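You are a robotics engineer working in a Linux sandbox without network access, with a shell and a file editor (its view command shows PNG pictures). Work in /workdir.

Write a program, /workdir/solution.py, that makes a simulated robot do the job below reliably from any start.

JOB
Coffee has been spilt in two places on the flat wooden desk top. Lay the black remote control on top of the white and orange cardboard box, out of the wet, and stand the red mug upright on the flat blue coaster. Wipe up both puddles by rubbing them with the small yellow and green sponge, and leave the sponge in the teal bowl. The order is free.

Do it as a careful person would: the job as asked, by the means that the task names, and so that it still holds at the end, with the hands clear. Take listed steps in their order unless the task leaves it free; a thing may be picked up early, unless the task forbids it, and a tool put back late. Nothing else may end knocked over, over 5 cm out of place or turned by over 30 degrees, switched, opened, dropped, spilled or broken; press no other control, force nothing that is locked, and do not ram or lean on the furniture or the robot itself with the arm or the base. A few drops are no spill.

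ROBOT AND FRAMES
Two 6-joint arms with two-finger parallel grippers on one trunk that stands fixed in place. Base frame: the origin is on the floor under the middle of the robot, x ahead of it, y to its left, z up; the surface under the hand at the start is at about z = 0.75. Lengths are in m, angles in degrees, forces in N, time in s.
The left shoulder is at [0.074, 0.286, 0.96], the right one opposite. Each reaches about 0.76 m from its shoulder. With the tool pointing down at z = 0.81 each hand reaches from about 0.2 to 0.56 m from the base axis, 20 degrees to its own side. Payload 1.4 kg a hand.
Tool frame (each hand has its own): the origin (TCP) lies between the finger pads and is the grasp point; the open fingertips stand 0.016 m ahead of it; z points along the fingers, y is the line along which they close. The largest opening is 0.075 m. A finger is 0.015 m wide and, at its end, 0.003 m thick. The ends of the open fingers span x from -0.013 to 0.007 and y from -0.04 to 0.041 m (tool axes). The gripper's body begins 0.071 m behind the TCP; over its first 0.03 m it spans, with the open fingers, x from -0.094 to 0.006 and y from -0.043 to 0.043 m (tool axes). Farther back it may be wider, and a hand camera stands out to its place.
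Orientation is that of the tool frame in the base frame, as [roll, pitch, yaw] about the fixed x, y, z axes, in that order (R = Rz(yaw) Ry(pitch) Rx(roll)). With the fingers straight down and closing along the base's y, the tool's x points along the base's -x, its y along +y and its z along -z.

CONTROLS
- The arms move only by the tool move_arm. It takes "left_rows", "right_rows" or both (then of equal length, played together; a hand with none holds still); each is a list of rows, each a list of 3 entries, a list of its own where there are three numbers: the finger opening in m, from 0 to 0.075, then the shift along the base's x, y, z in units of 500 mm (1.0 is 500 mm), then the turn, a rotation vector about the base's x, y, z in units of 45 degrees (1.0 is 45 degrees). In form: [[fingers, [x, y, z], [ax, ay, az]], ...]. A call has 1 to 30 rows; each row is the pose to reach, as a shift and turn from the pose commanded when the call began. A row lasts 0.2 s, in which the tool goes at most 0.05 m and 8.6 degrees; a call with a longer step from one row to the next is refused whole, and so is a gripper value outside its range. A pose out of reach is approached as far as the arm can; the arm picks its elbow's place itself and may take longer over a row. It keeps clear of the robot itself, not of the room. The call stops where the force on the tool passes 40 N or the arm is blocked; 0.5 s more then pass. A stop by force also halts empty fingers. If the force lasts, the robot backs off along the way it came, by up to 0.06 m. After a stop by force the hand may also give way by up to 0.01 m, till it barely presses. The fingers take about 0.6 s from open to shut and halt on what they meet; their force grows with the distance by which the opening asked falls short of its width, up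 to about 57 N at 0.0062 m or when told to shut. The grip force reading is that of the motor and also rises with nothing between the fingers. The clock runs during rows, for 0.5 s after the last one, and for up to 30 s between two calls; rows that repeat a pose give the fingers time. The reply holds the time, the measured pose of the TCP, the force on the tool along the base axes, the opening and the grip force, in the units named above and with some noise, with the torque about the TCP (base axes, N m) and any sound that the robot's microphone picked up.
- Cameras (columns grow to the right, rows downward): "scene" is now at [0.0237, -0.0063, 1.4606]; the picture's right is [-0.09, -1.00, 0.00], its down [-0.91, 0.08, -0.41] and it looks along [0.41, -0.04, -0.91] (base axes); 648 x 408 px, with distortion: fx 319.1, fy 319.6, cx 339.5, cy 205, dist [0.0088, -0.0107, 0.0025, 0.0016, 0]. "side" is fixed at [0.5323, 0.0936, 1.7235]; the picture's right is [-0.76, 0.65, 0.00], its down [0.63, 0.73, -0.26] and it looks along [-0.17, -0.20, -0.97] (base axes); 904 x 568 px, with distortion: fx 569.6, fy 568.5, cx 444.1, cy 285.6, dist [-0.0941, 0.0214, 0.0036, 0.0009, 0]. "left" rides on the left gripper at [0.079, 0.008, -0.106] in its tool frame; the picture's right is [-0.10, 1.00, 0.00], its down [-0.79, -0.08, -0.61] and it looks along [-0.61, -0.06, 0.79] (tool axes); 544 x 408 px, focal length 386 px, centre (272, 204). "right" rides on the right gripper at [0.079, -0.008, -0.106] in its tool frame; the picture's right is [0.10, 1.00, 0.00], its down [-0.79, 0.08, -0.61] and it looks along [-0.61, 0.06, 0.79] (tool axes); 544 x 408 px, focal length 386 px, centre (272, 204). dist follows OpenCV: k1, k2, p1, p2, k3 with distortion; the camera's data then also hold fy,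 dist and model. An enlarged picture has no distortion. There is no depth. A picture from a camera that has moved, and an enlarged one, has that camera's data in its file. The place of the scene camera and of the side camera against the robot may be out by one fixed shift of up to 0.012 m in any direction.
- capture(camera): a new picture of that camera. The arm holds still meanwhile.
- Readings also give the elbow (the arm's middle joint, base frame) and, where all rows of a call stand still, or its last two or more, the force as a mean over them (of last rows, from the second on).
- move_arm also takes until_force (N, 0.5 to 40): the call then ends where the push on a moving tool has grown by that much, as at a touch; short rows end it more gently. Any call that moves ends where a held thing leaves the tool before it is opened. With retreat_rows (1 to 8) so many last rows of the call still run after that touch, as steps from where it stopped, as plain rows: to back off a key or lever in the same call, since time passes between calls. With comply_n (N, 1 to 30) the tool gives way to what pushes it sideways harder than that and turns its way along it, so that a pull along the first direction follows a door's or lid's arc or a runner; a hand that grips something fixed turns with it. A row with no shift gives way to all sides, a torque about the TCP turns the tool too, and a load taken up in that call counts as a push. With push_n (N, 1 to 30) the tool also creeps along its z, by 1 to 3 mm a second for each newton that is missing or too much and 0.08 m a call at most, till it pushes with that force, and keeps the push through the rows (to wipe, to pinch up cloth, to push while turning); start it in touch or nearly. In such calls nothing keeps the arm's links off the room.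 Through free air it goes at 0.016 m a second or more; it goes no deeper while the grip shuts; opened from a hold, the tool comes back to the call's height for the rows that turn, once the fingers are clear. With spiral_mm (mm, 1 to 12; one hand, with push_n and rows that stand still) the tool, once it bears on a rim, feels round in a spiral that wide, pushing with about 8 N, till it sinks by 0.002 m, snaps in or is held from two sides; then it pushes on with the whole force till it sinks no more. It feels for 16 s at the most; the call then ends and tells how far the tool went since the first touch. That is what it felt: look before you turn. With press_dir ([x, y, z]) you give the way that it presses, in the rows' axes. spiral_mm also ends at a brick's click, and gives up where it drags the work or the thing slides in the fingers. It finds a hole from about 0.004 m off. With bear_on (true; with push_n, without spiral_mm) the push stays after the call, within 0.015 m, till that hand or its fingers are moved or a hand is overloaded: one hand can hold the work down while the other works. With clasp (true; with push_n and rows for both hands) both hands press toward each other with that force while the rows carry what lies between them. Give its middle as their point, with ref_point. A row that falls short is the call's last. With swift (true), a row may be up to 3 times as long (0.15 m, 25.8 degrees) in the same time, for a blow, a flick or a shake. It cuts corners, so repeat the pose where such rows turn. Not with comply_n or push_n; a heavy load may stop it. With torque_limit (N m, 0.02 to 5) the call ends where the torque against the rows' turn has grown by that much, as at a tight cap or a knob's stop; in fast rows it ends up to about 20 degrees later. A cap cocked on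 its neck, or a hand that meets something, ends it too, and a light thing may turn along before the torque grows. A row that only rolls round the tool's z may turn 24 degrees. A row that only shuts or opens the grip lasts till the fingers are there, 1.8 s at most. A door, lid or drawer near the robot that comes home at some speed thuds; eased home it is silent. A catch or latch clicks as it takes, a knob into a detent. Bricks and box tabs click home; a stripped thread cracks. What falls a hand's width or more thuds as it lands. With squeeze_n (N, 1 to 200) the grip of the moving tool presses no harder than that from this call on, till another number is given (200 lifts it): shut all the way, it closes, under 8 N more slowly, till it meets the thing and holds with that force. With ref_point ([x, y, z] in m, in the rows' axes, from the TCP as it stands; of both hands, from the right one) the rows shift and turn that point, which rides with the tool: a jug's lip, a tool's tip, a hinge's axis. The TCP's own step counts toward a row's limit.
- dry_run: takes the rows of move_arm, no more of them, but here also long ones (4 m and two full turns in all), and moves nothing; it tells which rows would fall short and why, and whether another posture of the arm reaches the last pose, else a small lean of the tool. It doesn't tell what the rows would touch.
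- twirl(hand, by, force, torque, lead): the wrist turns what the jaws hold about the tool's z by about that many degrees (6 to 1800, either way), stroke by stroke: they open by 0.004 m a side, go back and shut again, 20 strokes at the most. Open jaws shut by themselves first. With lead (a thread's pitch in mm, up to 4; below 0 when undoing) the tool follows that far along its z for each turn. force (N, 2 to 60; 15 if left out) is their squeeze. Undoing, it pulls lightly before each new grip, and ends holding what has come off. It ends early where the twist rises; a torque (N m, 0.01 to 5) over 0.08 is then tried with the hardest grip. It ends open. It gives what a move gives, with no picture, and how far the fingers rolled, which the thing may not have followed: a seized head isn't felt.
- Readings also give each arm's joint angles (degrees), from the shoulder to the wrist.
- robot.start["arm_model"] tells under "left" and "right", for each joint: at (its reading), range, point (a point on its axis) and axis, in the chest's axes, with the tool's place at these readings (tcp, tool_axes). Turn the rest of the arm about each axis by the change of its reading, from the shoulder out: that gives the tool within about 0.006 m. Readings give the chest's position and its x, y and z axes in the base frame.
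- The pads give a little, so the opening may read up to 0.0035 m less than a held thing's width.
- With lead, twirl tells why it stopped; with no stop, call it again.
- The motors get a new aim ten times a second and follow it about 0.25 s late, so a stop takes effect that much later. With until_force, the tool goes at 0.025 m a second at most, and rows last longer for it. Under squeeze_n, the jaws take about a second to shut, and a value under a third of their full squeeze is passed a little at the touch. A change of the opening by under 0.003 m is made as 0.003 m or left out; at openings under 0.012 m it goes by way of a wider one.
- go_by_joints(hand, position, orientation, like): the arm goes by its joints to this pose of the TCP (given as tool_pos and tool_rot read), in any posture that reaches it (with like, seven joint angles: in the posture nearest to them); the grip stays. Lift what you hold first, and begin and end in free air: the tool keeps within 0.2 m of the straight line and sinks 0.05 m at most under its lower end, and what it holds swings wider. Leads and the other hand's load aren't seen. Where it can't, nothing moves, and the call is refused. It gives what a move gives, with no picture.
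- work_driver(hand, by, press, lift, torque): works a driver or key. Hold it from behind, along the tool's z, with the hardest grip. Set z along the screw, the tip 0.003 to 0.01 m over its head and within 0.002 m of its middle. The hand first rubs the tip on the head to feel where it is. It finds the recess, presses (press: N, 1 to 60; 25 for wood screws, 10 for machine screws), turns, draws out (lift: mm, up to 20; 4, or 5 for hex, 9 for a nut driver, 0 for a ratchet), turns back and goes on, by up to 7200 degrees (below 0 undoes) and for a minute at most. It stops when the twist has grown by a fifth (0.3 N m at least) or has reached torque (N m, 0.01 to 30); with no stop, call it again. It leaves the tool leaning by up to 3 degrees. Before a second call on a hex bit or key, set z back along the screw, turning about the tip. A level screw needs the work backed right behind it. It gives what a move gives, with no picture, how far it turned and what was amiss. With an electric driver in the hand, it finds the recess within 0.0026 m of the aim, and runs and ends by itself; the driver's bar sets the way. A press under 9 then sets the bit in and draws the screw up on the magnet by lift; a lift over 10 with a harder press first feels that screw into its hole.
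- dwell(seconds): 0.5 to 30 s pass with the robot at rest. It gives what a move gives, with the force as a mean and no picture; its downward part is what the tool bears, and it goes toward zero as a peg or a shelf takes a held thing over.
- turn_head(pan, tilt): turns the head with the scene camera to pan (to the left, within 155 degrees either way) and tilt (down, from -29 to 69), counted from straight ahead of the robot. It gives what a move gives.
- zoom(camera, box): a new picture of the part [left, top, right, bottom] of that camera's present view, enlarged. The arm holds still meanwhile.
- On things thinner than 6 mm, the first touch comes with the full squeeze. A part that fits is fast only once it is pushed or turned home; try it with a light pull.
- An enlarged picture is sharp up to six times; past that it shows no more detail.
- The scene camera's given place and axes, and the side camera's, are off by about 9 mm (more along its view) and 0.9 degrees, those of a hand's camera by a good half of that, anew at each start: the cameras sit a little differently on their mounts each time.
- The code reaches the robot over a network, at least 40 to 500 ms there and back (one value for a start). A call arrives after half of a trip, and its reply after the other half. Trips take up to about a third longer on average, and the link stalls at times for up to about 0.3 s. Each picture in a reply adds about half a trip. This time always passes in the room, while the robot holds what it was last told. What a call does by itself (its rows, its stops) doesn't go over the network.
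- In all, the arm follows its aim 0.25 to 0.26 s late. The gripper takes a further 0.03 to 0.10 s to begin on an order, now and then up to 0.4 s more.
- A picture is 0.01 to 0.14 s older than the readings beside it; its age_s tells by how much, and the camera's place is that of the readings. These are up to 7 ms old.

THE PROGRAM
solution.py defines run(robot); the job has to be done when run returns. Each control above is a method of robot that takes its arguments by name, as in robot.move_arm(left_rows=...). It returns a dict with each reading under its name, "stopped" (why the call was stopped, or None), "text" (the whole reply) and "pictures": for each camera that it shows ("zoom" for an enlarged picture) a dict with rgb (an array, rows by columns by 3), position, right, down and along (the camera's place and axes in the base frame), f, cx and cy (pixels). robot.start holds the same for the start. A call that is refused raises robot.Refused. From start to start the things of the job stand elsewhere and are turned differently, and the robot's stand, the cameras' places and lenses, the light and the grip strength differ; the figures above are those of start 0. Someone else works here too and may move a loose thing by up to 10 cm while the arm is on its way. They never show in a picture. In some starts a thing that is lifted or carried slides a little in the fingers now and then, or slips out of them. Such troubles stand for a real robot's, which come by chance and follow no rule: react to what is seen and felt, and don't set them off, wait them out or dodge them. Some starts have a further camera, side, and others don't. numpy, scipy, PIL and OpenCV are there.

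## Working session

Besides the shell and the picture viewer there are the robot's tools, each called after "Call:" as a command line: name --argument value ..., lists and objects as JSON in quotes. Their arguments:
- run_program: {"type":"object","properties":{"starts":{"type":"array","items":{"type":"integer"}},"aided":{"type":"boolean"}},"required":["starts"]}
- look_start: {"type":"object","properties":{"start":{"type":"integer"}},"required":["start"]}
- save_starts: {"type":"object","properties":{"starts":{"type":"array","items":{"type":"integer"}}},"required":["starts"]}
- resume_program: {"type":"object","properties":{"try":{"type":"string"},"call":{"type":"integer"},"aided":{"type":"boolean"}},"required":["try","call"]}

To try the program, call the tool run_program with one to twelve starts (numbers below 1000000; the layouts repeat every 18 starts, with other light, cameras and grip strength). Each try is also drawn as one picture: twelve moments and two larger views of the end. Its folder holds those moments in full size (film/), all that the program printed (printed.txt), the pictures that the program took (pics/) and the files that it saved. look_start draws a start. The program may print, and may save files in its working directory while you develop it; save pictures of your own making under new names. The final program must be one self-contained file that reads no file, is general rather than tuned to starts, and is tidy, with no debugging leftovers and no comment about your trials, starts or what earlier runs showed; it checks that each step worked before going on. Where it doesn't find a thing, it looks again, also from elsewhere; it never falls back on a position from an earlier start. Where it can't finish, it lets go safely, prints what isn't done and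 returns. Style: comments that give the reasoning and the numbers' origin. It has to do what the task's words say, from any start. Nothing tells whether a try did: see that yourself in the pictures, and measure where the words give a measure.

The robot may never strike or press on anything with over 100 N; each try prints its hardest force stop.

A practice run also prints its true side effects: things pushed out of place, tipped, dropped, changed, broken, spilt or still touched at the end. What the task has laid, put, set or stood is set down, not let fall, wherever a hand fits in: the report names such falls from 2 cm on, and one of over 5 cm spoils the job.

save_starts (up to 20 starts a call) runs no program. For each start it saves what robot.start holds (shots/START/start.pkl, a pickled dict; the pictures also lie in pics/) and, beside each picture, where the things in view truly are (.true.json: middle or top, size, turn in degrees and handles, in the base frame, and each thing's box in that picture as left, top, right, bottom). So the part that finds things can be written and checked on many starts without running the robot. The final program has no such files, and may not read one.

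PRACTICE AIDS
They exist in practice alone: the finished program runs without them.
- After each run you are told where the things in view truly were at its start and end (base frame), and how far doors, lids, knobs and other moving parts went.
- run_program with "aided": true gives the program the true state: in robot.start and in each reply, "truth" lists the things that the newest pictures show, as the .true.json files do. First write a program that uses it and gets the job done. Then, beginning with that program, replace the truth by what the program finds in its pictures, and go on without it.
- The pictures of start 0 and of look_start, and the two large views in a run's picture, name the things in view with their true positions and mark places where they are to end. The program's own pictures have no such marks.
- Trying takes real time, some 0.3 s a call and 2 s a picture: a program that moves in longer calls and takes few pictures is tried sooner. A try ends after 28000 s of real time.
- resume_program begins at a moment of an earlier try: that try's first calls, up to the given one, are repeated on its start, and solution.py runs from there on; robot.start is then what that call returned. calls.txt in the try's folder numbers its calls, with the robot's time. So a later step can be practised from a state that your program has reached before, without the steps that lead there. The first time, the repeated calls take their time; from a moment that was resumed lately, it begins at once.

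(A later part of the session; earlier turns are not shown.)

```bash
cd /workdir; ls; ls src dev runs; cat src/a_head.py; cat src/b_vision.py
```

```text
dev
pics
runs
shots
solution.py
src
start0
dev:
a.png
b.png
build.sh
colstat.py
common.py
fingerfit.py
kin.py
probe_head.py
sol.py
t1.py
t2.py

runs:
002_start0
003_start0
004_start0

src:
a_head.py
b_vision.py
c_arm.py
"""Tidy the desk: mug onto the coaster, remote onto the box, wipe up, sponge into the bowl."""
import itertools
from dataclasses import dataclass, replace

import cv2
import numpy as np
from scipy.ndimage import map_coordinates
from scipy.optimize import least_squares
from scipy.spatial.transform import Rotation

UP = np.array([0.0, 0.0, 1.0])
DESK_Z = 0.75                  # top of the desk
MAT_Z = 0.753                  # top of the black desk mat
WORK_X = (0.18, 0.82)          # the part of the desk where the things of the job are sought
WORK_Y = (-0.50, 0.45)
OPEN = 0.075                   # widest opening of the fingers


class Setback(Exception):
    """A step did not work out; the hand is put in order and the desk looked over again."""


def turn(vector):
    """Rotation matrix for a rotation vector in degrees."""
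    return Rotation.from_rotvec(vector, degrees=True).as_matrix()


def turn_between(start, end):
    """Rotation vector (degrees, base axes) that takes one orientation to another."""
    return Rotation.from_matrix(end @ start.T).as_rotvec(degrees=True)


def along(yaw):
    """Level unit vector that points to the given yaw."""
    return np.array([np.cos(np.radians(yaw)), np.sin(np.radians(yaw)), 0.0])


def bearing(vector):
    return np.degrees(np.arctan2(vector[1], vector[0]))


def wrap(angle, period=360.0):
    return (angle + period / 2) % period - period / 2


def level_gap(a, b):
    """Distance between two points as seen from above."""
    return float(np.hypot(a[0] - b[0], a[1] - b[1]))


# ------------------------------------------------------------------------------ the things

@dataclass(frozen=True)
class Shape:
    """An upright block with rounded corners, known by its colour. Sizes are measured, in m."""
    colour: str
    length: float
    width: float
    height: float
    corner: float
    taper: float = 0.0         # how much the foot is drawn in on every side

    @property
    def is_round(self):
        return self.corner >= self.length / 2

    def ring(self, z, inset=0.0):
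        """The block's level section at height z, in its own axes."""
        radius = max(self.corner - inset, 0.0)
        a, b = self.length / 2 - inset - radius, self.width / 2 - inset - radius
        steps = np.linspace(0, 90, 9 if self.is_round else 4)
        return np.array([(sx * a, sy * b, z) + radius * along(90 * quarter + step)
                         for quarter, (sx, sy) in enumerate([(1, 1), (-1, 1), (-1, -1), (1, -1)])
                         for step in steps])


MUG = Shape("red", 0.078, 0.078, 0.095, 0.039, 0.002)
COASTER = Shape("blue", 0.110, 0.090, 0.014, 0.001)
BOX = Shape("carton", 0.170, 0.095, 0.060, 0.001)
REMOTE = Shape("dark", 0.180, 0.042, 0.018, 0.008)
BOWL = Shape("teal", 0.130, 0.130, 0.041, 0.065, 0.010)
SPONGE = Shape("foam", 0.090, 0.060, 0.031, 0.007)
SPONGE_ON_EDGE = Shape("foam", 0.090, 0.031, 0.060, 0.004)
POWER_KEY = np.array([0.068, 0.009, 0.021])    # the remote's red key, in the remote's own axes
# Middle line of the mug's handle: (distance from the mug's axis, height).
HANDLE = np.array([(0.048, 0.081), (0.060, 0.081), (0.070, 0.070), (0.072, 0.055),
                   (0.066, 0.040), (0.050, 0.028)])


@dataclass
class Thing:
    """A shape at a place. For the mug, yaw is the way its handle points."""
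    shape: Shape
    foot: np.ndarray           # middle of its underside
    yaw: float = 0.0
    support: float = 0.0       # share of its outline that the picture bore out

    @property
    def top(self):
        return self.foot[2] + self.shape.height

    def place(self, own):
        return own @ turn(self.yaw * UP).T + self.foot

    def own(self, points):
        return (points - self.foot) @ turn(self.yaw * UP)

    def corners(self):
        s = self.shape
        return self.place(np.vstack([s.ring(0, s.taper), s.ring(s.height)]))

    def handle(self):
        return self.place(np.c_[HANDLE[:, 0], np.zeros(len(HANDLE)), HANDLE[:, 1]])

    def gap(self, points):
        """Distance of each point from the block; below zero inside it."""
        s, own = self.shape, self.own(points)
        flat = np.abs(own[..., :2]) - (s.length / 2 - s.corner, s.width / 2 - s.corner)
        side = (np.linalg.norm(np.maximum(flat, 0), axis=-1)
                + np.minimum(flat.max(axis=-1), 0) - s.corner)
        above = own[..., 2] - s.height
        return (np.hypot(np.maximum(side, 0), np.maximum(above, 0))
                + np.minimum(np.maximum(side, above), 0))

    def border(self, view):
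        """Closed line in space round the part of the thing that shows its colour."""
        if self.shape is not MUG:
            corners = self.corners()
            hull = cv2.convexHull(view.project(corners).astype(np.float32), returnPoints=False)
            return corners[hull.ravel()]
        # The mug is white inside, so only the near half of its wall is red.
        radius = MUG.corner
        half = np.degrees(np.arccos(min(radius / max(level_gap(view.pos, self.foot), 1e-3), 0.9)))
        arc = np.array([along(bearing(view.pos - self.foot) + a) for a in np.linspace(-half, half, 19)])
        return self.foot + np.vstack([arc * (radius - MUG.taper) + 0.002 * UP,
                                      arc[-1] * radius + 0.012 * UP,
                                      arc[::-1] * radius + MUG.height * UP,
                                      arc[0] * radius + 0.012 * UP])


# ------------------------------------------------------------------------------ seeing

class View:
    """A picture without distortion (a hand's, or an enlarged one) and where it was taken from."""

    def __init__(self, picture):
        self.rgb = picture["rgb"]
        self.size = np.array(self.rgb.shape[1::-1])
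        self.f = picture["f"]
        self.centre = np.array([picture["cx"], picture["cy"]]) - 0.5    # counted in pixel middles
        self.pos = np.array(picture["position"], float)
        self.axes = Rotation.from_matrix(
            np.array([picture["right"], picture["down"], picture["along"]]).T).as_matrix()
        self.hidden = np.zeros(self.rgb.shape[:2], np.uint8)            # where something is in the way
        smooth = cv2.GaussianBlur(self.rgb.astype(np.float32) / 255, (0, 0), 0.8)
        self.hue, self.sat, self.val = cv2.split(cv2.cvtColor(smooth, cv2.COLOR_RGB2HSV))

    def project(self, points):
        own = (points - self.pos) @ self.axes
        return own[..., :2] / np.maximum(own[..., 2:], 0.01) * self.f + self.centre

    def on_level(self, pixels, z):
        """Where the pixels' rays meet the level plane at height z."""
        flat = (np.asarray(pixels, float) - self.centre) / self.f
        rays = np.concatenate([flat, np.ones_like(flat[..., :1])], axis=-1) @ self.axes.T
        return self.pos + rays * (z - self.pos[2]) / np.minimum(rays[..., 2:], -1e-3)

    def scale(self, point):
        """Pixels per metre at a point."""
        return self.f / max((point - self.pos) @ self.axes[:, 2], 0.03)

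    def cover(self, points, margin=0):
        """Mask of the pixels that the points' hull takes up, widened by a margin in pixels."""
        hull = cv2.convexHull(np.clip(self.project(points), -3000, 3000).round().astype(np.int32))
        mask = cv2.fillConvexPoly(np.zeros_like(self.hidden), hull, 1)
        return cv2.polylines(mask, [hull], True, 1, 2 * margin + 1)

    def hide(self, points, margin=3):
        self.hidden |= self.cover(points, margin)

    def sees(self, pixels):
        inside = np.all((pixels > 2) & (pixels < self.size - 3), axis=-1)
        return inside & (pick(self.hidden, pixels) == 0)

    def evidence(self, colour):
        """A map that is higher by about 1 on a thing of this colour than around it.

        The bounds lie well outside the spread of hue and saturation that light and
        cameras cause, and between the colours that are alike (mug and wallet, box and
        coffee, bowl and coaster).
        """
        hue, sat, val = self.hue, self.sat, self.val
        if colour == "dark":           # the remote is at least three times darker than wood or box
            return -np.log(val + 0.06) / np.log(3.0)

        def tint(low, high, least_sat, least_val):
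            return ((hue - low) % 360 < high - low) & (sat > least_sat) & (val > least_val)

        if colour == "red":
            mask = tint(-15, 11, 0.62, 0.12)
        elif colour == "key":
            mask = tint(-20, 12, 0.42, 0.15)
        elif colour == "blue":
            mask = tint(204, 240, 0.25, 0.30)
        elif colour == "teal":
            mask = tint(160, 203, 0.18, 0.10)
        elif colour == "foam":
            mask = tint(75, 165, 0.22, 0.08) | tint(40, 75, 0.35, 0.12)
        elif colour == "green":
            mask = tint(75, 150, 0.35, 0.25)
        elif colour == "coffee":
            mask = tint(14, 39, 0.50, 0.06) & (val < 0.62)
        elif colour == "orange":
            mask = tint(14, 42, 0.50, 0.55)
        else:                          # carton: orange or white
            mask = tint(14, 42, 0.50, 0.45) | ((sat < 0.14) & (val > 0.42))
        return mask.astype(np.float32)


def pick(image, pixels):
    """Values of an image at the nearest pixels."""
    u = np.clip(np.rint(pixels[..., 0]).astype(int), 0, image.shape[1] - 1)
    v = np.clip(np.rint(pixels[..., 1]).astype(int), 0, image.shape[0] - 1)
    return image[v, u]


def outline(view, thing, count=120):
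    """Points evenly spread along a thing's border in the picture, and their outward normals."""
    line = thing.border(view)
    line = np.vstack([line, line[:1]])
    pixels = view.project(line)
    sides = np.diff(pixels, axis=0)
    length = np.linalg.norm(sides, axis=1) + 1e-9
    ends = np.cumsum(np.linalg.norm(np.diff(line, axis=0), axis=1) + 1e-9)
    marks = (np.arange(count) + 0.5) / count * ends[-1]
    index = np.searchsorted(ends, marks)
    points = np.stack([np.interp(marks, np.r_[0, ends], line[:, k]) for k in range(3)], axis=1)
    sense = np.sign(cv2.contourArea(pixels.astype(np.float32), oriented=True))
    return points, (sense * np.c_[sides[:, 1], -sides[:, 0]] / length[:, None])[index]


def trace_edges(contrast, pixels, normals, reach):
    """Along each normal, the best step within reach: its place and its strength from 0 to 1."""
    offsets = np.arange(-reach, reach + 0.1, 0.5)
    spots = pixels + offsets[:, None, None] * normals
    steps = np.clip(contrast(spots, normals), 0, None)
    best = (steps * (1 - 0.3 * np.abs(offsets[:, None]) / reach)).argmax(axis=0)
    near = np.abs(offsets[:, None] - offsets[best]) <= 3
    weights = steps ** 2 * near + 1e-9
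    shift = (weights * offsets[:, None]).sum(axis=0) / weights.sum(axis=0)
    return pixels + shift[:, None] * normals, np.minimum(steps[best, np.arange(len(best))], 1.0)


def sample(image, pixels):
    return map_coordinates(image, [pixels[..., 1], pixels[..., 0]], order=1, mode="nearest")


def softened(miss, limit):
    """Misses that count less and less beyond the limit, so that stray edges do no harm."""
    return miss / np.sqrt(1 + (miss / limit) ** 2)


def search(view, guess, span, yaws):
    """Slide and turn the guess over a grid, and keep the place where its outline fits best."""
    evidence = view.evidence(guess.shape.colour)
    step = 0.004
    depth = max(step * view.scale(guess.foot), 2.0)
    evidence = cv2.GaussianBlur(evidence, (0, 0), depth / 2)
    grid = np.arange(-span, span + step / 2, step)
    shifts = np.array([(x, y, 0.0) for x in grid for y in grid])
    best, best_score = guess, -np.inf
    for yaw in yaws:
        points, normals = outline(view, replace(guess, yaw=yaw), 60)
        pixels = view.project(points + shifts[:, None])
        steps = pick(evidence, pixels - depth * normals) - pick(evidence, pixels + depth * normals)
        score = (np.clip(steps, -1, 1) * view.sees(pixels)).mean(axis=1)
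        if score.max() > best_score:
            best_score = score.max()
            best = replace(guess, foot=guess.foot + shifts[score.argmax()], yaw=yaw)
    return best


def refine(view, guess, pivot=None):
    """Fit a thing's outline to the edges in the picture.

    A hand's camera leans by some degrees more than it reads. With a pivot (the TCP) that
    lean about the pivot and a few mm of height are fitted too, so that the result is right
    relative to the fingers. Returns the thing and the lean as a rotation vector.
    """
    evidence = view.evidence(guess.shape.colour)
    loose = pivot is not None
    # Allowed spread of x, y, z (m), yaw and the two leans (degrees), from the robot's data.
    spread = np.array([0.05, 0.05, 0.004 if loose else 1e-5, 20.0] + [3.0 if loose else 1e-3] * 2)
    pivot = pivot if loose else guess.foot

    def contrast(spots, normals):
        return sample(evidence, spots - 2 * normals) - sample(evidence, spots + 2 * normals)

    def posed(state):
        change = state * spread
        thing = replace(guess, foot=guess.foot + change[:3], yaw=guess.yaw + change[3])
        return thing, np.r_[change[4:], 0.0]

    def shown(points, lean):
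        return view.project((points - pivot) @ turn(lean) + pivot)

    state = np.zeros(6)
    wide = max(0.007 * view.scale(guess.foot), 5.0)
    for reach in (wide, wide, wide * 0.6, 5.0, 4.0):
        thing, lean = posed(state)
        points, normals = outline(view, thing)
        own = thing.own(points)
        edges, strength = trace_edges(contrast, shown(points, lean), normals, reach)
        weight = strength * view.sees(edges) * (strength > 0.3)

        def misses(state):
            thing, lean = posed(state)
            return ((shown(thing.place(own), lean) - edges) * normals).sum(axis=1)

        # Neighbouring edge points err together, so each counts as if it were 3 px uncertain.
        state = least_squares(
            lambda s: np.r_[weight * softened(misses(s), reach / 2) / 3, s], state).x
    thing, lean = posed(state)
    borne_out = (weight > 0) & (np.abs(misses(state)) < max(2.0, wide / 5))
    visible = view.sees(shown(thing.place(own), lean))
    thing.support = borne_out.sum() / max(visible.sum(), len(own) / 3)
    return thing, lean


def blobs(view, colour, z, least_area):
    """Patches of a colour over the work area, largest first: (middle at height z, area, mask)."""
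    mask = (view.evidence(colour) > 0.5).astype(np.uint8) & (1 - view.hidden)
    mask = cv2.morphologyEx(mask, cv2.MORPH_OPEN, np.ones((3, 3), np.uint8))
    count, labels, stats, middles = cv2.connectedComponentsWithStats(mask)
    found = []
    for k in range(1, count):
        middle = view.on_level(middles[k], z)
        area = stats[k, cv2.CC_STAT_AREA] / view.scale(middle) ** 2
        if area >= least_area and WORK_X[0] < middle[0] < WORK_X[1] and WORK_Y[0] < middle[1] < WORK_Y[1]:
            found.append((middle, area, labels == k))
    return sorted(found, key=lambda blob: -blob[1])


def find(view, shape, z, seed_colour=None, span=0.04):
    """The best fit of a shape that stands at height z, sought round the patches of its colour."""
    yaws = [0.0] if shape.is_round else np.arange(0.0, 180.0, 7.5)
    fits = [refine(view, search(view, Thing(shape, np.r_[middle[:2], z]), span, yaws))[0]
            for middle, _, _ in blobs(view, seed_colour or shape.colour, z + shape.height / 2, 3e-4)[:3]]
    return max(fits, key=lambda thing: thing.support, default=None)


def find_handle(view, mug):
    """Turn the mug to where most of its handle falls on red outside of its body."""
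    red = cv2.GaussianBlur(view.evidence("red"), (0, 0), 1.5)
    body = view.cover(mug.corners(), 2)
    yaws = np.arange(-180.0, 180.0, 4.0)
    scores = []
    for yaw in yaws:
        pixels = view.project(replace(mug, yaw=yaw).handle())
        scores.append(((pick(red, pixels) - 0.3) * (pick(body, pixels) == 0)).sum())
    scores = np.convolve(np.tile(scores, 3), np.ones(3), "same")[len(yaws):2 * len(yaws)]
    return replace(mug, yaw=float(yaws[scores.argmax()]))
```

```bash
cd /workdir; cat src/c_arm.py; cat dev/build.sh dev/common.py dev/probe_head.py
```

```text
# ------------------------------------------------------------------------------ the arms

@dataclass(frozen=True)
class Pose:
    """A place of the TCP. The fingers point down, leaning forward by tilt toward heading."""
    pos: np.ndarray
    heading: float
    tilt: float

    @property
    def axes(self):
        return turn(self.heading * UP) @ turn([0, -self.tilt, 0]) @ np.diag([-1.0, 1.0, -1.0])

    def shifted(self, shift):
        return replace(self, pos=self.pos + shift)

    def at_height(self, z):
        return replace(self, pos=np.r_[self.pos[:2], z])


# A finger, measured in the hands' own pictures: at each z of the tool, the x of its
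# slanted edge and its thickness. Its straight edge lies at x = 0.006.
FINGER_Z = np.array([0.016, 0.008, 0.0, -0.010, -0.020, -0.030, -0.040, -0.050])
FINGER_X = np.array([-0.0046, -0.0126, -0.0193, -0.0257, -0.0322, -0.0385, -0.070, -0.094])
FINGER_THICK = np.array([0.0027, 0.0033, 0.0042, 0.0055, 0.0087, 0.013, 0.017, 0.029])
TIP_DROP = 0.016               # the fingertips lie this far below the TCP, at any tilt used here


def finger(side, width):
    """Corner points of one finger in the tool's axes."""
    return np.array([(x, side * (width / 2 + out), z)
                     for z, slant, thick in zip(FINGER_Z, FINGER_X, FINGER_THICK)
                     for x in (0.006, slant) for out in (0.0, thick)])


def finger_edges(width):
    """The lines along which a hand's camera sees the fingers end, in the tool's axes."""
    lines = []
    for side in (-1, 1):
        z = np.linspace(0.014, -0.022, 20)
        lines.append(np.c_[np.interp(-z, -FINGER_Z, FINGER_X), np.full(20, side * width / 2), z])
        z = np.linspace(0.015, -0.038, 24)
        lines.append(np.c_[np.interp(-z, [-0.016, 0.0], [0.004, 0.006]),
                           side * (width / 2 + np.interp(-z, -FINGER_Z, FINGER_THICK)), z])
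        lines.append(np.array([(0.003, side * (width / 2 + out), 0.016) for out in (0.0008, 0.002)]))
    return lines


class Arm:
    """One arm: its reach, its soft joints and its hand's camera."""

    def __init__(self, robot, side):
        self.robot, self.side = robot, side
        self.outward = 1.0 if side == "left" else -1.0
        model = robot.start["arm_model"][side]
        joints = np.array(model["point"]) + robot.start["chest position"]
        self.base, shoulder, _, elbow, wrist = joints[:5]
        self.shoulder_z, self.shoulder_out = shoulder[2], level_gap(shoulder, self.base)
        self.upper, self.fore = np.linalg.norm(elbow - shoulder), np.linalg.norm(wrist - elbow)
        self.read(robot.start)
        # Rows count from the pose last commanded, so that pose is kept as the aim. The trim
        # is how far the aim has to lie off the wanted pose to make up for sag and friction.
        self.aim_pos, self.aim_axes = self.pos, self.axes
        self.pose = Pose(self.pos, bearing(-self.axes[:, 0]), 0.0)
        self.trim_pos, self.trim_turn = np.zeros(3), np.zeros(3)
        self.opening = self.width
        self.mount = np.zeros(6)       # error of the camera's mount: shift (m) and turn (degrees)

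    def read(self, reply):
        self.pos = np.array(reply[self.side + "_tool_pos"], float)
        self.axes = Rotation.from_euler("xyz", reply[self.side + "_tool_rot"], degrees=True).as_matrix()
        self.width = reply[self.side + "_width"]
        self.squeeze = reply[self.side + "_gripper_force"]

    # -- reach and room

    def posture(self, pose):
        """The margin (degrees) to the nearest end of a joint, and balls (x, y, z, r) round the wrist."""
        axes = pose.axes
        # From the arm model: the last two axes cross here, 0.074 m beyond the wrist's pitch joint.
        centre = pose.pos + axes @ (-0.044, 0.0, -0.166)
        out = along(bearing(centre - self.base))
        across = np.cross(UP, out)
        link = axes[:, 2] - across * (axes[:, 2] @ across)
        link /= np.linalg.norm(link)
        wrist = centre - 0.074 * link
        ahead, high = (wrist - self.base) @ out - self.shoulder_out, wrist[2] - self.shoulder_z
        cosine = (ahead ** 2 + high ** 2 - self.upper ** 2 - self.fore ** 2) / (2 * self.upper * self.fore)
        bend = np.arccos(np.clip(cosine, -1, 1))
        lift = np.arctan2(ahead, high) - np.arctan2(self.fore * np.sin(bend),
                                                    self.upper + self.fore * np.cos(bend))
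        elbow = np.degrees(bend) + 13.75                   # the elbow reads 13.75 when straight
        pitch = 180 - np.degrees(np.arctan2(link @ out, -link[2]) + lift) - elbow
        front = np.cross(link, across)
        roll = np.degrees(np.arctan2(axes[:, 1] @ front, axes[:, 1] @ np.cross(front, axes[:, 2])))
        sway = np.degrees(np.arcsin(axes[:, 2] @ across))
        margin = min(elbow - 30, 175 - elbow, 88 - abs(pitch), 88 - abs(sway), 118 - abs(roll),
                     88 + np.degrees(lift), (level_gap(centre, self.base) - 0.10) * 500)
        balls = np.array([np.r_[centre, 0.035], np.r_[centre + 0.055 * front, 0.037], np.r_[wrist, 0.045]])
        return margin, balls

    def body(self, pose, width):
        """The hand and wrist at a pose as balls (x, y, z, r): (fingers, all the rest)."""
        fingers = np.vstack([finger(-1, width), finger(1, width)])
        rest = np.array([(x, y, -0.085, 0.005) for x in (0.006, -0.094) for y in (-0.043, 0.043)]
                        + [(x, 0.008 * self.outward, -0.117, r)
                           for x, r in ((0.0, 0.01), (0.03, 0.008), (0.055, 0.008), (0.081, 0.017))])
        axes = pose.axes
        rest[:, :3] = rest[:, :3] @ axes.T + pose.pos
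        return (np.c_[fingers @ axes.T + pose.pos, np.zeros(len(fingers))],
                np.vstack([rest, self.posture(pose)[1]]))

    def facing(self, pos, heading):
        """The heading, counted so that it lies within half a turn of the arm's own direction."""
        own = bearing(pos - self.base)
        return own + wrap(heading - own)

    def between(self, start, end, share):
        """A pose on the way. It swings round the shoulder, and so stays within reach."""
        swing = [bearing(p.pos - self.base) for p in (start, end)]
        radius = [level_gap(p.pos, self.base) for p in (start, end)]

        def mix(pair):
            return pair[0] + share * (pair[1] - pair[0])

        pos = self.base + mix(radius) * along(mix(swing))
        return Pose(np.r_[pos[:2], mix([start.pos[2], end.pos[2]])],
                    mix([start.heading, end.heading]), mix([start.tilt, end.tilt]))

    # -- moving

    def play(self, poses):
        """Command poses, one a row, with the trim added."""
        trim = turn(self.trim_turn)
        aims = [(pose.pos + self.trim_pos, trim @ pose.axes) for pose in poses]
        rows, last = [], (self.aim_pos, self.aim_axes)
        for pos, axes in aims:
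            twist = turn_between(last[1], axes)
            parts = int(max(np.linalg.norm(pos - last[0]) / 0.045, np.linalg.norm(twist) / 8.0)) + 1
            rows += [(last[0] + (pos - last[0]) * k / parts, turn(twist * k / parts) @ last[1])
                     for k in range(1, parts + 1)]
            last = pos, axes
        # Short calls keep every row's turn well below half a turn, where it would be ambiguous.
        for first in range(0, len(rows), 20):
            self.send(rows[first:first + 20])
        self.pose = poses[-1]

    def send(self, aims):
        rows = [[float(self.opening), ((pos - self.aim_pos) / 0.5).tolist(),
                 (turn_between(self.aim_axes, axes) / 45).tolist()] for pos, axes in aims]
        reply = self.robot.move_arm(**{self.side + "_rows": rows})
        self.read(reply)
        self.aim_pos, self.aim_axes = aims[-1]
        if reply["stopped"]:
            # After a stop the robot takes the place that the tool got to as its command.
            self.aim_pos, self.aim_axes = self.pos, self.axes
            self.pose = replace(self.pose, pos=self.pos, heading=self.facing(self.pos, bearing(self.axes[:, 1]) - 90),
                                tilt=np.degrees(np.arccos(np.clip(-self.axes[2, 2], -1, 1))))
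            self.drop_trim()
            raise Setback(f"the {self.side} arm was stopped: {reply['stopped']}")

    def move(self, end, pace=0.03):
        """Go to a pose by about pace metres a row."""
        turning = np.linalg.norm([end.heading - self.pose.heading, end.tilt - self.pose.tilt])
        rows = int(max(np.linalg.norm(end.pos - self.pose.pos) / pace, turning / min(pace * 300, 7.0))) + 1
        self.play([self.between(self.pose, end, k / rows) for k in range(1, rows + 1)])

    def settle(self, within=0.002, tries=3, height=True):
        """The soft joints stop short of the aim; add what is missing to the trim."""
        for _ in range(tries):
            short = (self.pose.pos - self.pos) * (1, 1, height)
            askew = turn_between(self.axes, self.pose.axes)
            if np.linalg.norm(short) < within and np.linalg.norm(askew) < 1.2:
                return
            if np.linalg.norm(short) > 0.04:
                raise Setback(f"the {self.side} hand is held up on its way")
            self.trim_pos = self.trim_pos + short
            self.trim_turn = self.trim_turn + askew * (np.linalg.norm(askew) >= 1.2)
            self.play([self.pose])

    def drop_trim(self):
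        self.trim_pos, self.trim_turn = np.zeros(3), np.zeros(3)

    def set_opening(self, opening):
        self.opening = opening
        self.play([self.pose] * 2)

    # -- the hand's camera

    def take(self):
        return View(self.robot.capture(camera=self.side)["pictures"][self.side])

    def look(self):
        """A picture from the hand with its mount put right and the fingers marked."""
        view = self.take()
        view.pos = view.pos + view.axes @ self.mount[:3]
        view.axes = view.axes @ turn(self.mount[3:])
        for side in (-1, 1):
            points = finger(side, self.width) @ self.axes.T + self.pos
            view.hide(points[:20], 5)
            view.hide(points[16:], 5)
        return view

    def calibrate(self, shots):
        """Find how the camera sits on its mount, from where the open fingers show in its pictures.

        A shot is (view, TCP, tool axes). The fingers stay put while the background changes,
        so the mean of the pictures' edges shows them alone.
        """
        view, pos, axes = shots[0]
        lines = [(line @ axes.T + pos - view.pos) @ view.axes for line in finger_edges(OPEN)]
        logs = [cv2.GaussianBlur(np.log(shot[0].rgb.astype(np.float32) + 12), (0, 0), 1.0) for shot in shots]

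        def shown(points, shift):
            moved = points - shift
            return moved[..., :2] / moved[..., 2:] * view.f + view.centre

        def contrast(spots, normals):
            steps = [np.linalg.norm(pick(log, spots + 1.5 * normals) - pick(log, spots - 1.5 * normals), axis=-1)
                     for log in logs]
            return np.mean(np.tanh(np.array(steps) / 0.5), axis=0)

        tangents = np.vstack([np.gradient(shown(line, 0.0), axis=0) for line in lines])
        normals = tangents[:, ::-1] * (1, -1) / np.linalg.norm(tangents, axis=1, keepdims=True)
        points = np.vstack(lines)
        # The mount is out by about 3 mm across the view and 6 mm along it: search four times as far.
        across = np.arange(-0.012, 0.0121, 0.0008)
        best, best_score = np.zeros(3), -1.0
        for depth in np.arange(-0.026, 0.0261, 0.0015):
            shifts = np.array([(x, y, depth) for x in across for y in across])
            score = contrast(shown(points, shifts[:, None]), normals).mean(axis=1)
            if score.max() > best_score:
                best, best_score = shifts[score.argmax()], score.max()
        edges, strength = trace_edges(contrast, shown(points, best), normals, 3.0)
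        spread = np.array([0.004, 0.004, 0.008, 0.3, 0.3, 0.3])

        def misses(state):
            mount = state * spread
            miss = ((shown((points - mount[:3]) @ turn(mount[3:]), 0.0) - edges) * normals).sum(axis=1)
            return np.r_[strength * softened(miss, 1.5), state]

        self.mount = least_squares(misses, np.r_[best, 0, 0, 0] / spread).x * spread
        return best_score

#!/bin/bash
cd /workdir; cat src/[a-y]_*.py > dev/sol.py
import pickle, json, glob, os, numpy as np, cv2
def load(s): return pickle.load(open(f'/workdir/shots/{s}/start.pkl','rb'))
def truth(s):
    T={}
    for f in glob.glob(f'/workdir/shots/{s}/pics/*.true.json'):
        for t in json.load(open(f))['things']: T.setdefault(t['name'],t)
    return T
def sheet(ims,cols,path,labels=None):
    h=max(i.shape[0] for i in ims); w=max(i.shape[1] for i in ims)
    rows=(len(ims)+cols-1)//cols
    out=np.zeros((rows*h,cols*w,3),np.uint8)
    for k,i in enumerate(ims):
        i=np.ascontiguousarray(i).copy()
        if labels: cv2.putText(i,str(labels[k]),(4,18),0,0.6,(255,255,0),2)
        r,c=divmod(k,cols); out[r*h:r*h+i.shape[0],c*w:c*w+i.shape[1]]=i
    cv2.imwrite(path,out[...,::-1])
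from scipy.spatial.transform import Rotation as Rot
from scipy.optimize import least_squares
np.set_printoptions(precision=4,suppress=True,linewidth=170)
def cam(p):
    K=np.array([[p['f'],0,p['cx']],[0,p.get('fy',p['f']),p['cy']],[0,0,1.]])
    return K,np.array(p.get('dist',np.zeros(5)),float),Rot.from_matrix(np.array([p['right'],p['down'],p['along']]).T).as_matrix(),np.array(p['position'],float)
def ray(p,uv):
    K,D,R,c=cam(p); n=cv2.undistortPoints(np.array(uv,float).reshape(-1,1,2),K,D).reshape(-1,2)
    return c,np.c_[n,np.ones(len(n))]@R.T
def proj(p,X,R=None,c=None):
    K,D,R0,c0=cam(p); R=R0 if R is None else R; c=c0 if c is None else c
    return cv2.projectPoints((np.array(X,float).reshape(-1,3)-c)@R,np.zeros(3),np.zeros(3),K,D)[0].reshape(-1,2)
def true_thing(S,T,name):
    key={'mug':'mug','coaster':'printed coaster','box':'thermal box','remote':'remote control','bowl':'food bowl','sponge':'sponge'}[name]
    t=T[key]; c=np.array(t['centre'],float); shape=getattr(S,name.upper())
    if name=='sponge':
        k=np.array(t['corners'])[:,:2]; e=[k[1]-k[0],k[2]-k[1]]; e=max(e,key=np.linalg.norm)
        return S.Thing(shape,np.r_[c[:2],c[2]-0.016],S.bearing(e))
    yaw=t['yaw']+(90 if name=='remote' else 0); c[2]=t['foot_top_z'][0]
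    if name=='mug': c=c-0.019*S.along(yaw)
    return S.Thing(shape,c,yaw)
def draw(S,view,things,im=None,lean=None,pivot=None,col=(255,0,255)):
    im=(255*(view.rgb/255.)**0.7).astype(np.uint8) if im is None else im
    for t in things:
        P=S.outline(view,t)[0]
        if t.shape is S.MUG: P=np.vstack([P,t.handle()])
        if lean is not None: P=(P-pivot)@S.turn(lean)+pivot
        for q in view.project(P):
            if np.abs(q).max()<5000: cv2.circle(im,(int(round(q[0])),int(round(q[1]))),1,col,-1)
    return im
import numpy as np, time, pickle
from scipy.spatial.transform import Rotation as Rot
def tool_rot(heading,tilt=0.0,roll=0.0):
    return Rot.from_euler('z',heading,degrees=True).as_matrix()@Rot.from_euler('y',-tilt,degrees=True).as_matrix()@np.diag([-1.,1,-1])@Rot.from_euler('z',roll,degrees=True).as_matrix()
class P:
    def __init__(s,robot):
        s.robot=robot; s.log=[]; s.last=robot.start; s.w={k:robot.start[k+'_width'] for k in('left','right')}
        s.cmd={k:s.meas(k) for k in('left','right')}
    def meas(s,k): return np.array(s.last[k+'_tool_pos']),Rot.from_euler('xyz',s.last[k+'_tool_rot'],degrees=True).as_matrix()
    def go(s,side,p=None,R=None,w=None,step=0.03,hold=0,**kw):
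        p0,R0=s.cmd[side]; p=p0 if p is None else np.array(p,float); R=R0 if R is None else R
        if w is not None: s.w[side]=w
        d=p-p0; rv=Rot.from_matrix(R@R0.T).as_rotvec(degrees=True)
        n=max(1,int(np.ceil(max(np.linalg.norm(d)/step,np.linalg.norm(rv)/7))))
        rows=[[s.w[side],list(d*k/n/0.5),list(rv*k/n/45)] for k in range(1,n+1)]; rows+=rows[-1:]*hold
        r=s.last=s.robot.move_arm(**{side+'_rows':rows},**kw); s.cmd[side]=(p,R)
        pm,Rm=s.meas(side)
        print(side,np.round(p,4),'err',np.round((pm-p)*1000,1),np.round(Rot.from_matrix(Rm@R.T).as_rotvec(degrees=True),1),'F',r[side+'_force'],'w',r[side+'_width'],r[side+'_gripper_force'],r['stopped'] or '',r['time'],[l for l in r['text'].split('\n') if not l.startswith(('left_','right_','chest','head','time','left j','right j','stopped'))] or '')
        return r
    def snap(s,cam,tag=''):
        r=s.robot.capture(camera=cam); s.log.append((tag,s.last,r)); return r
    def zoom(s,box,tag='',cam='scene'):
        r=s.robot.zoom(camera=cam,box=box); s.log.append((tag,s.last,r)); return r
    def save(s): pickle.dump(s.log,open('log.pkl','wb'))
```

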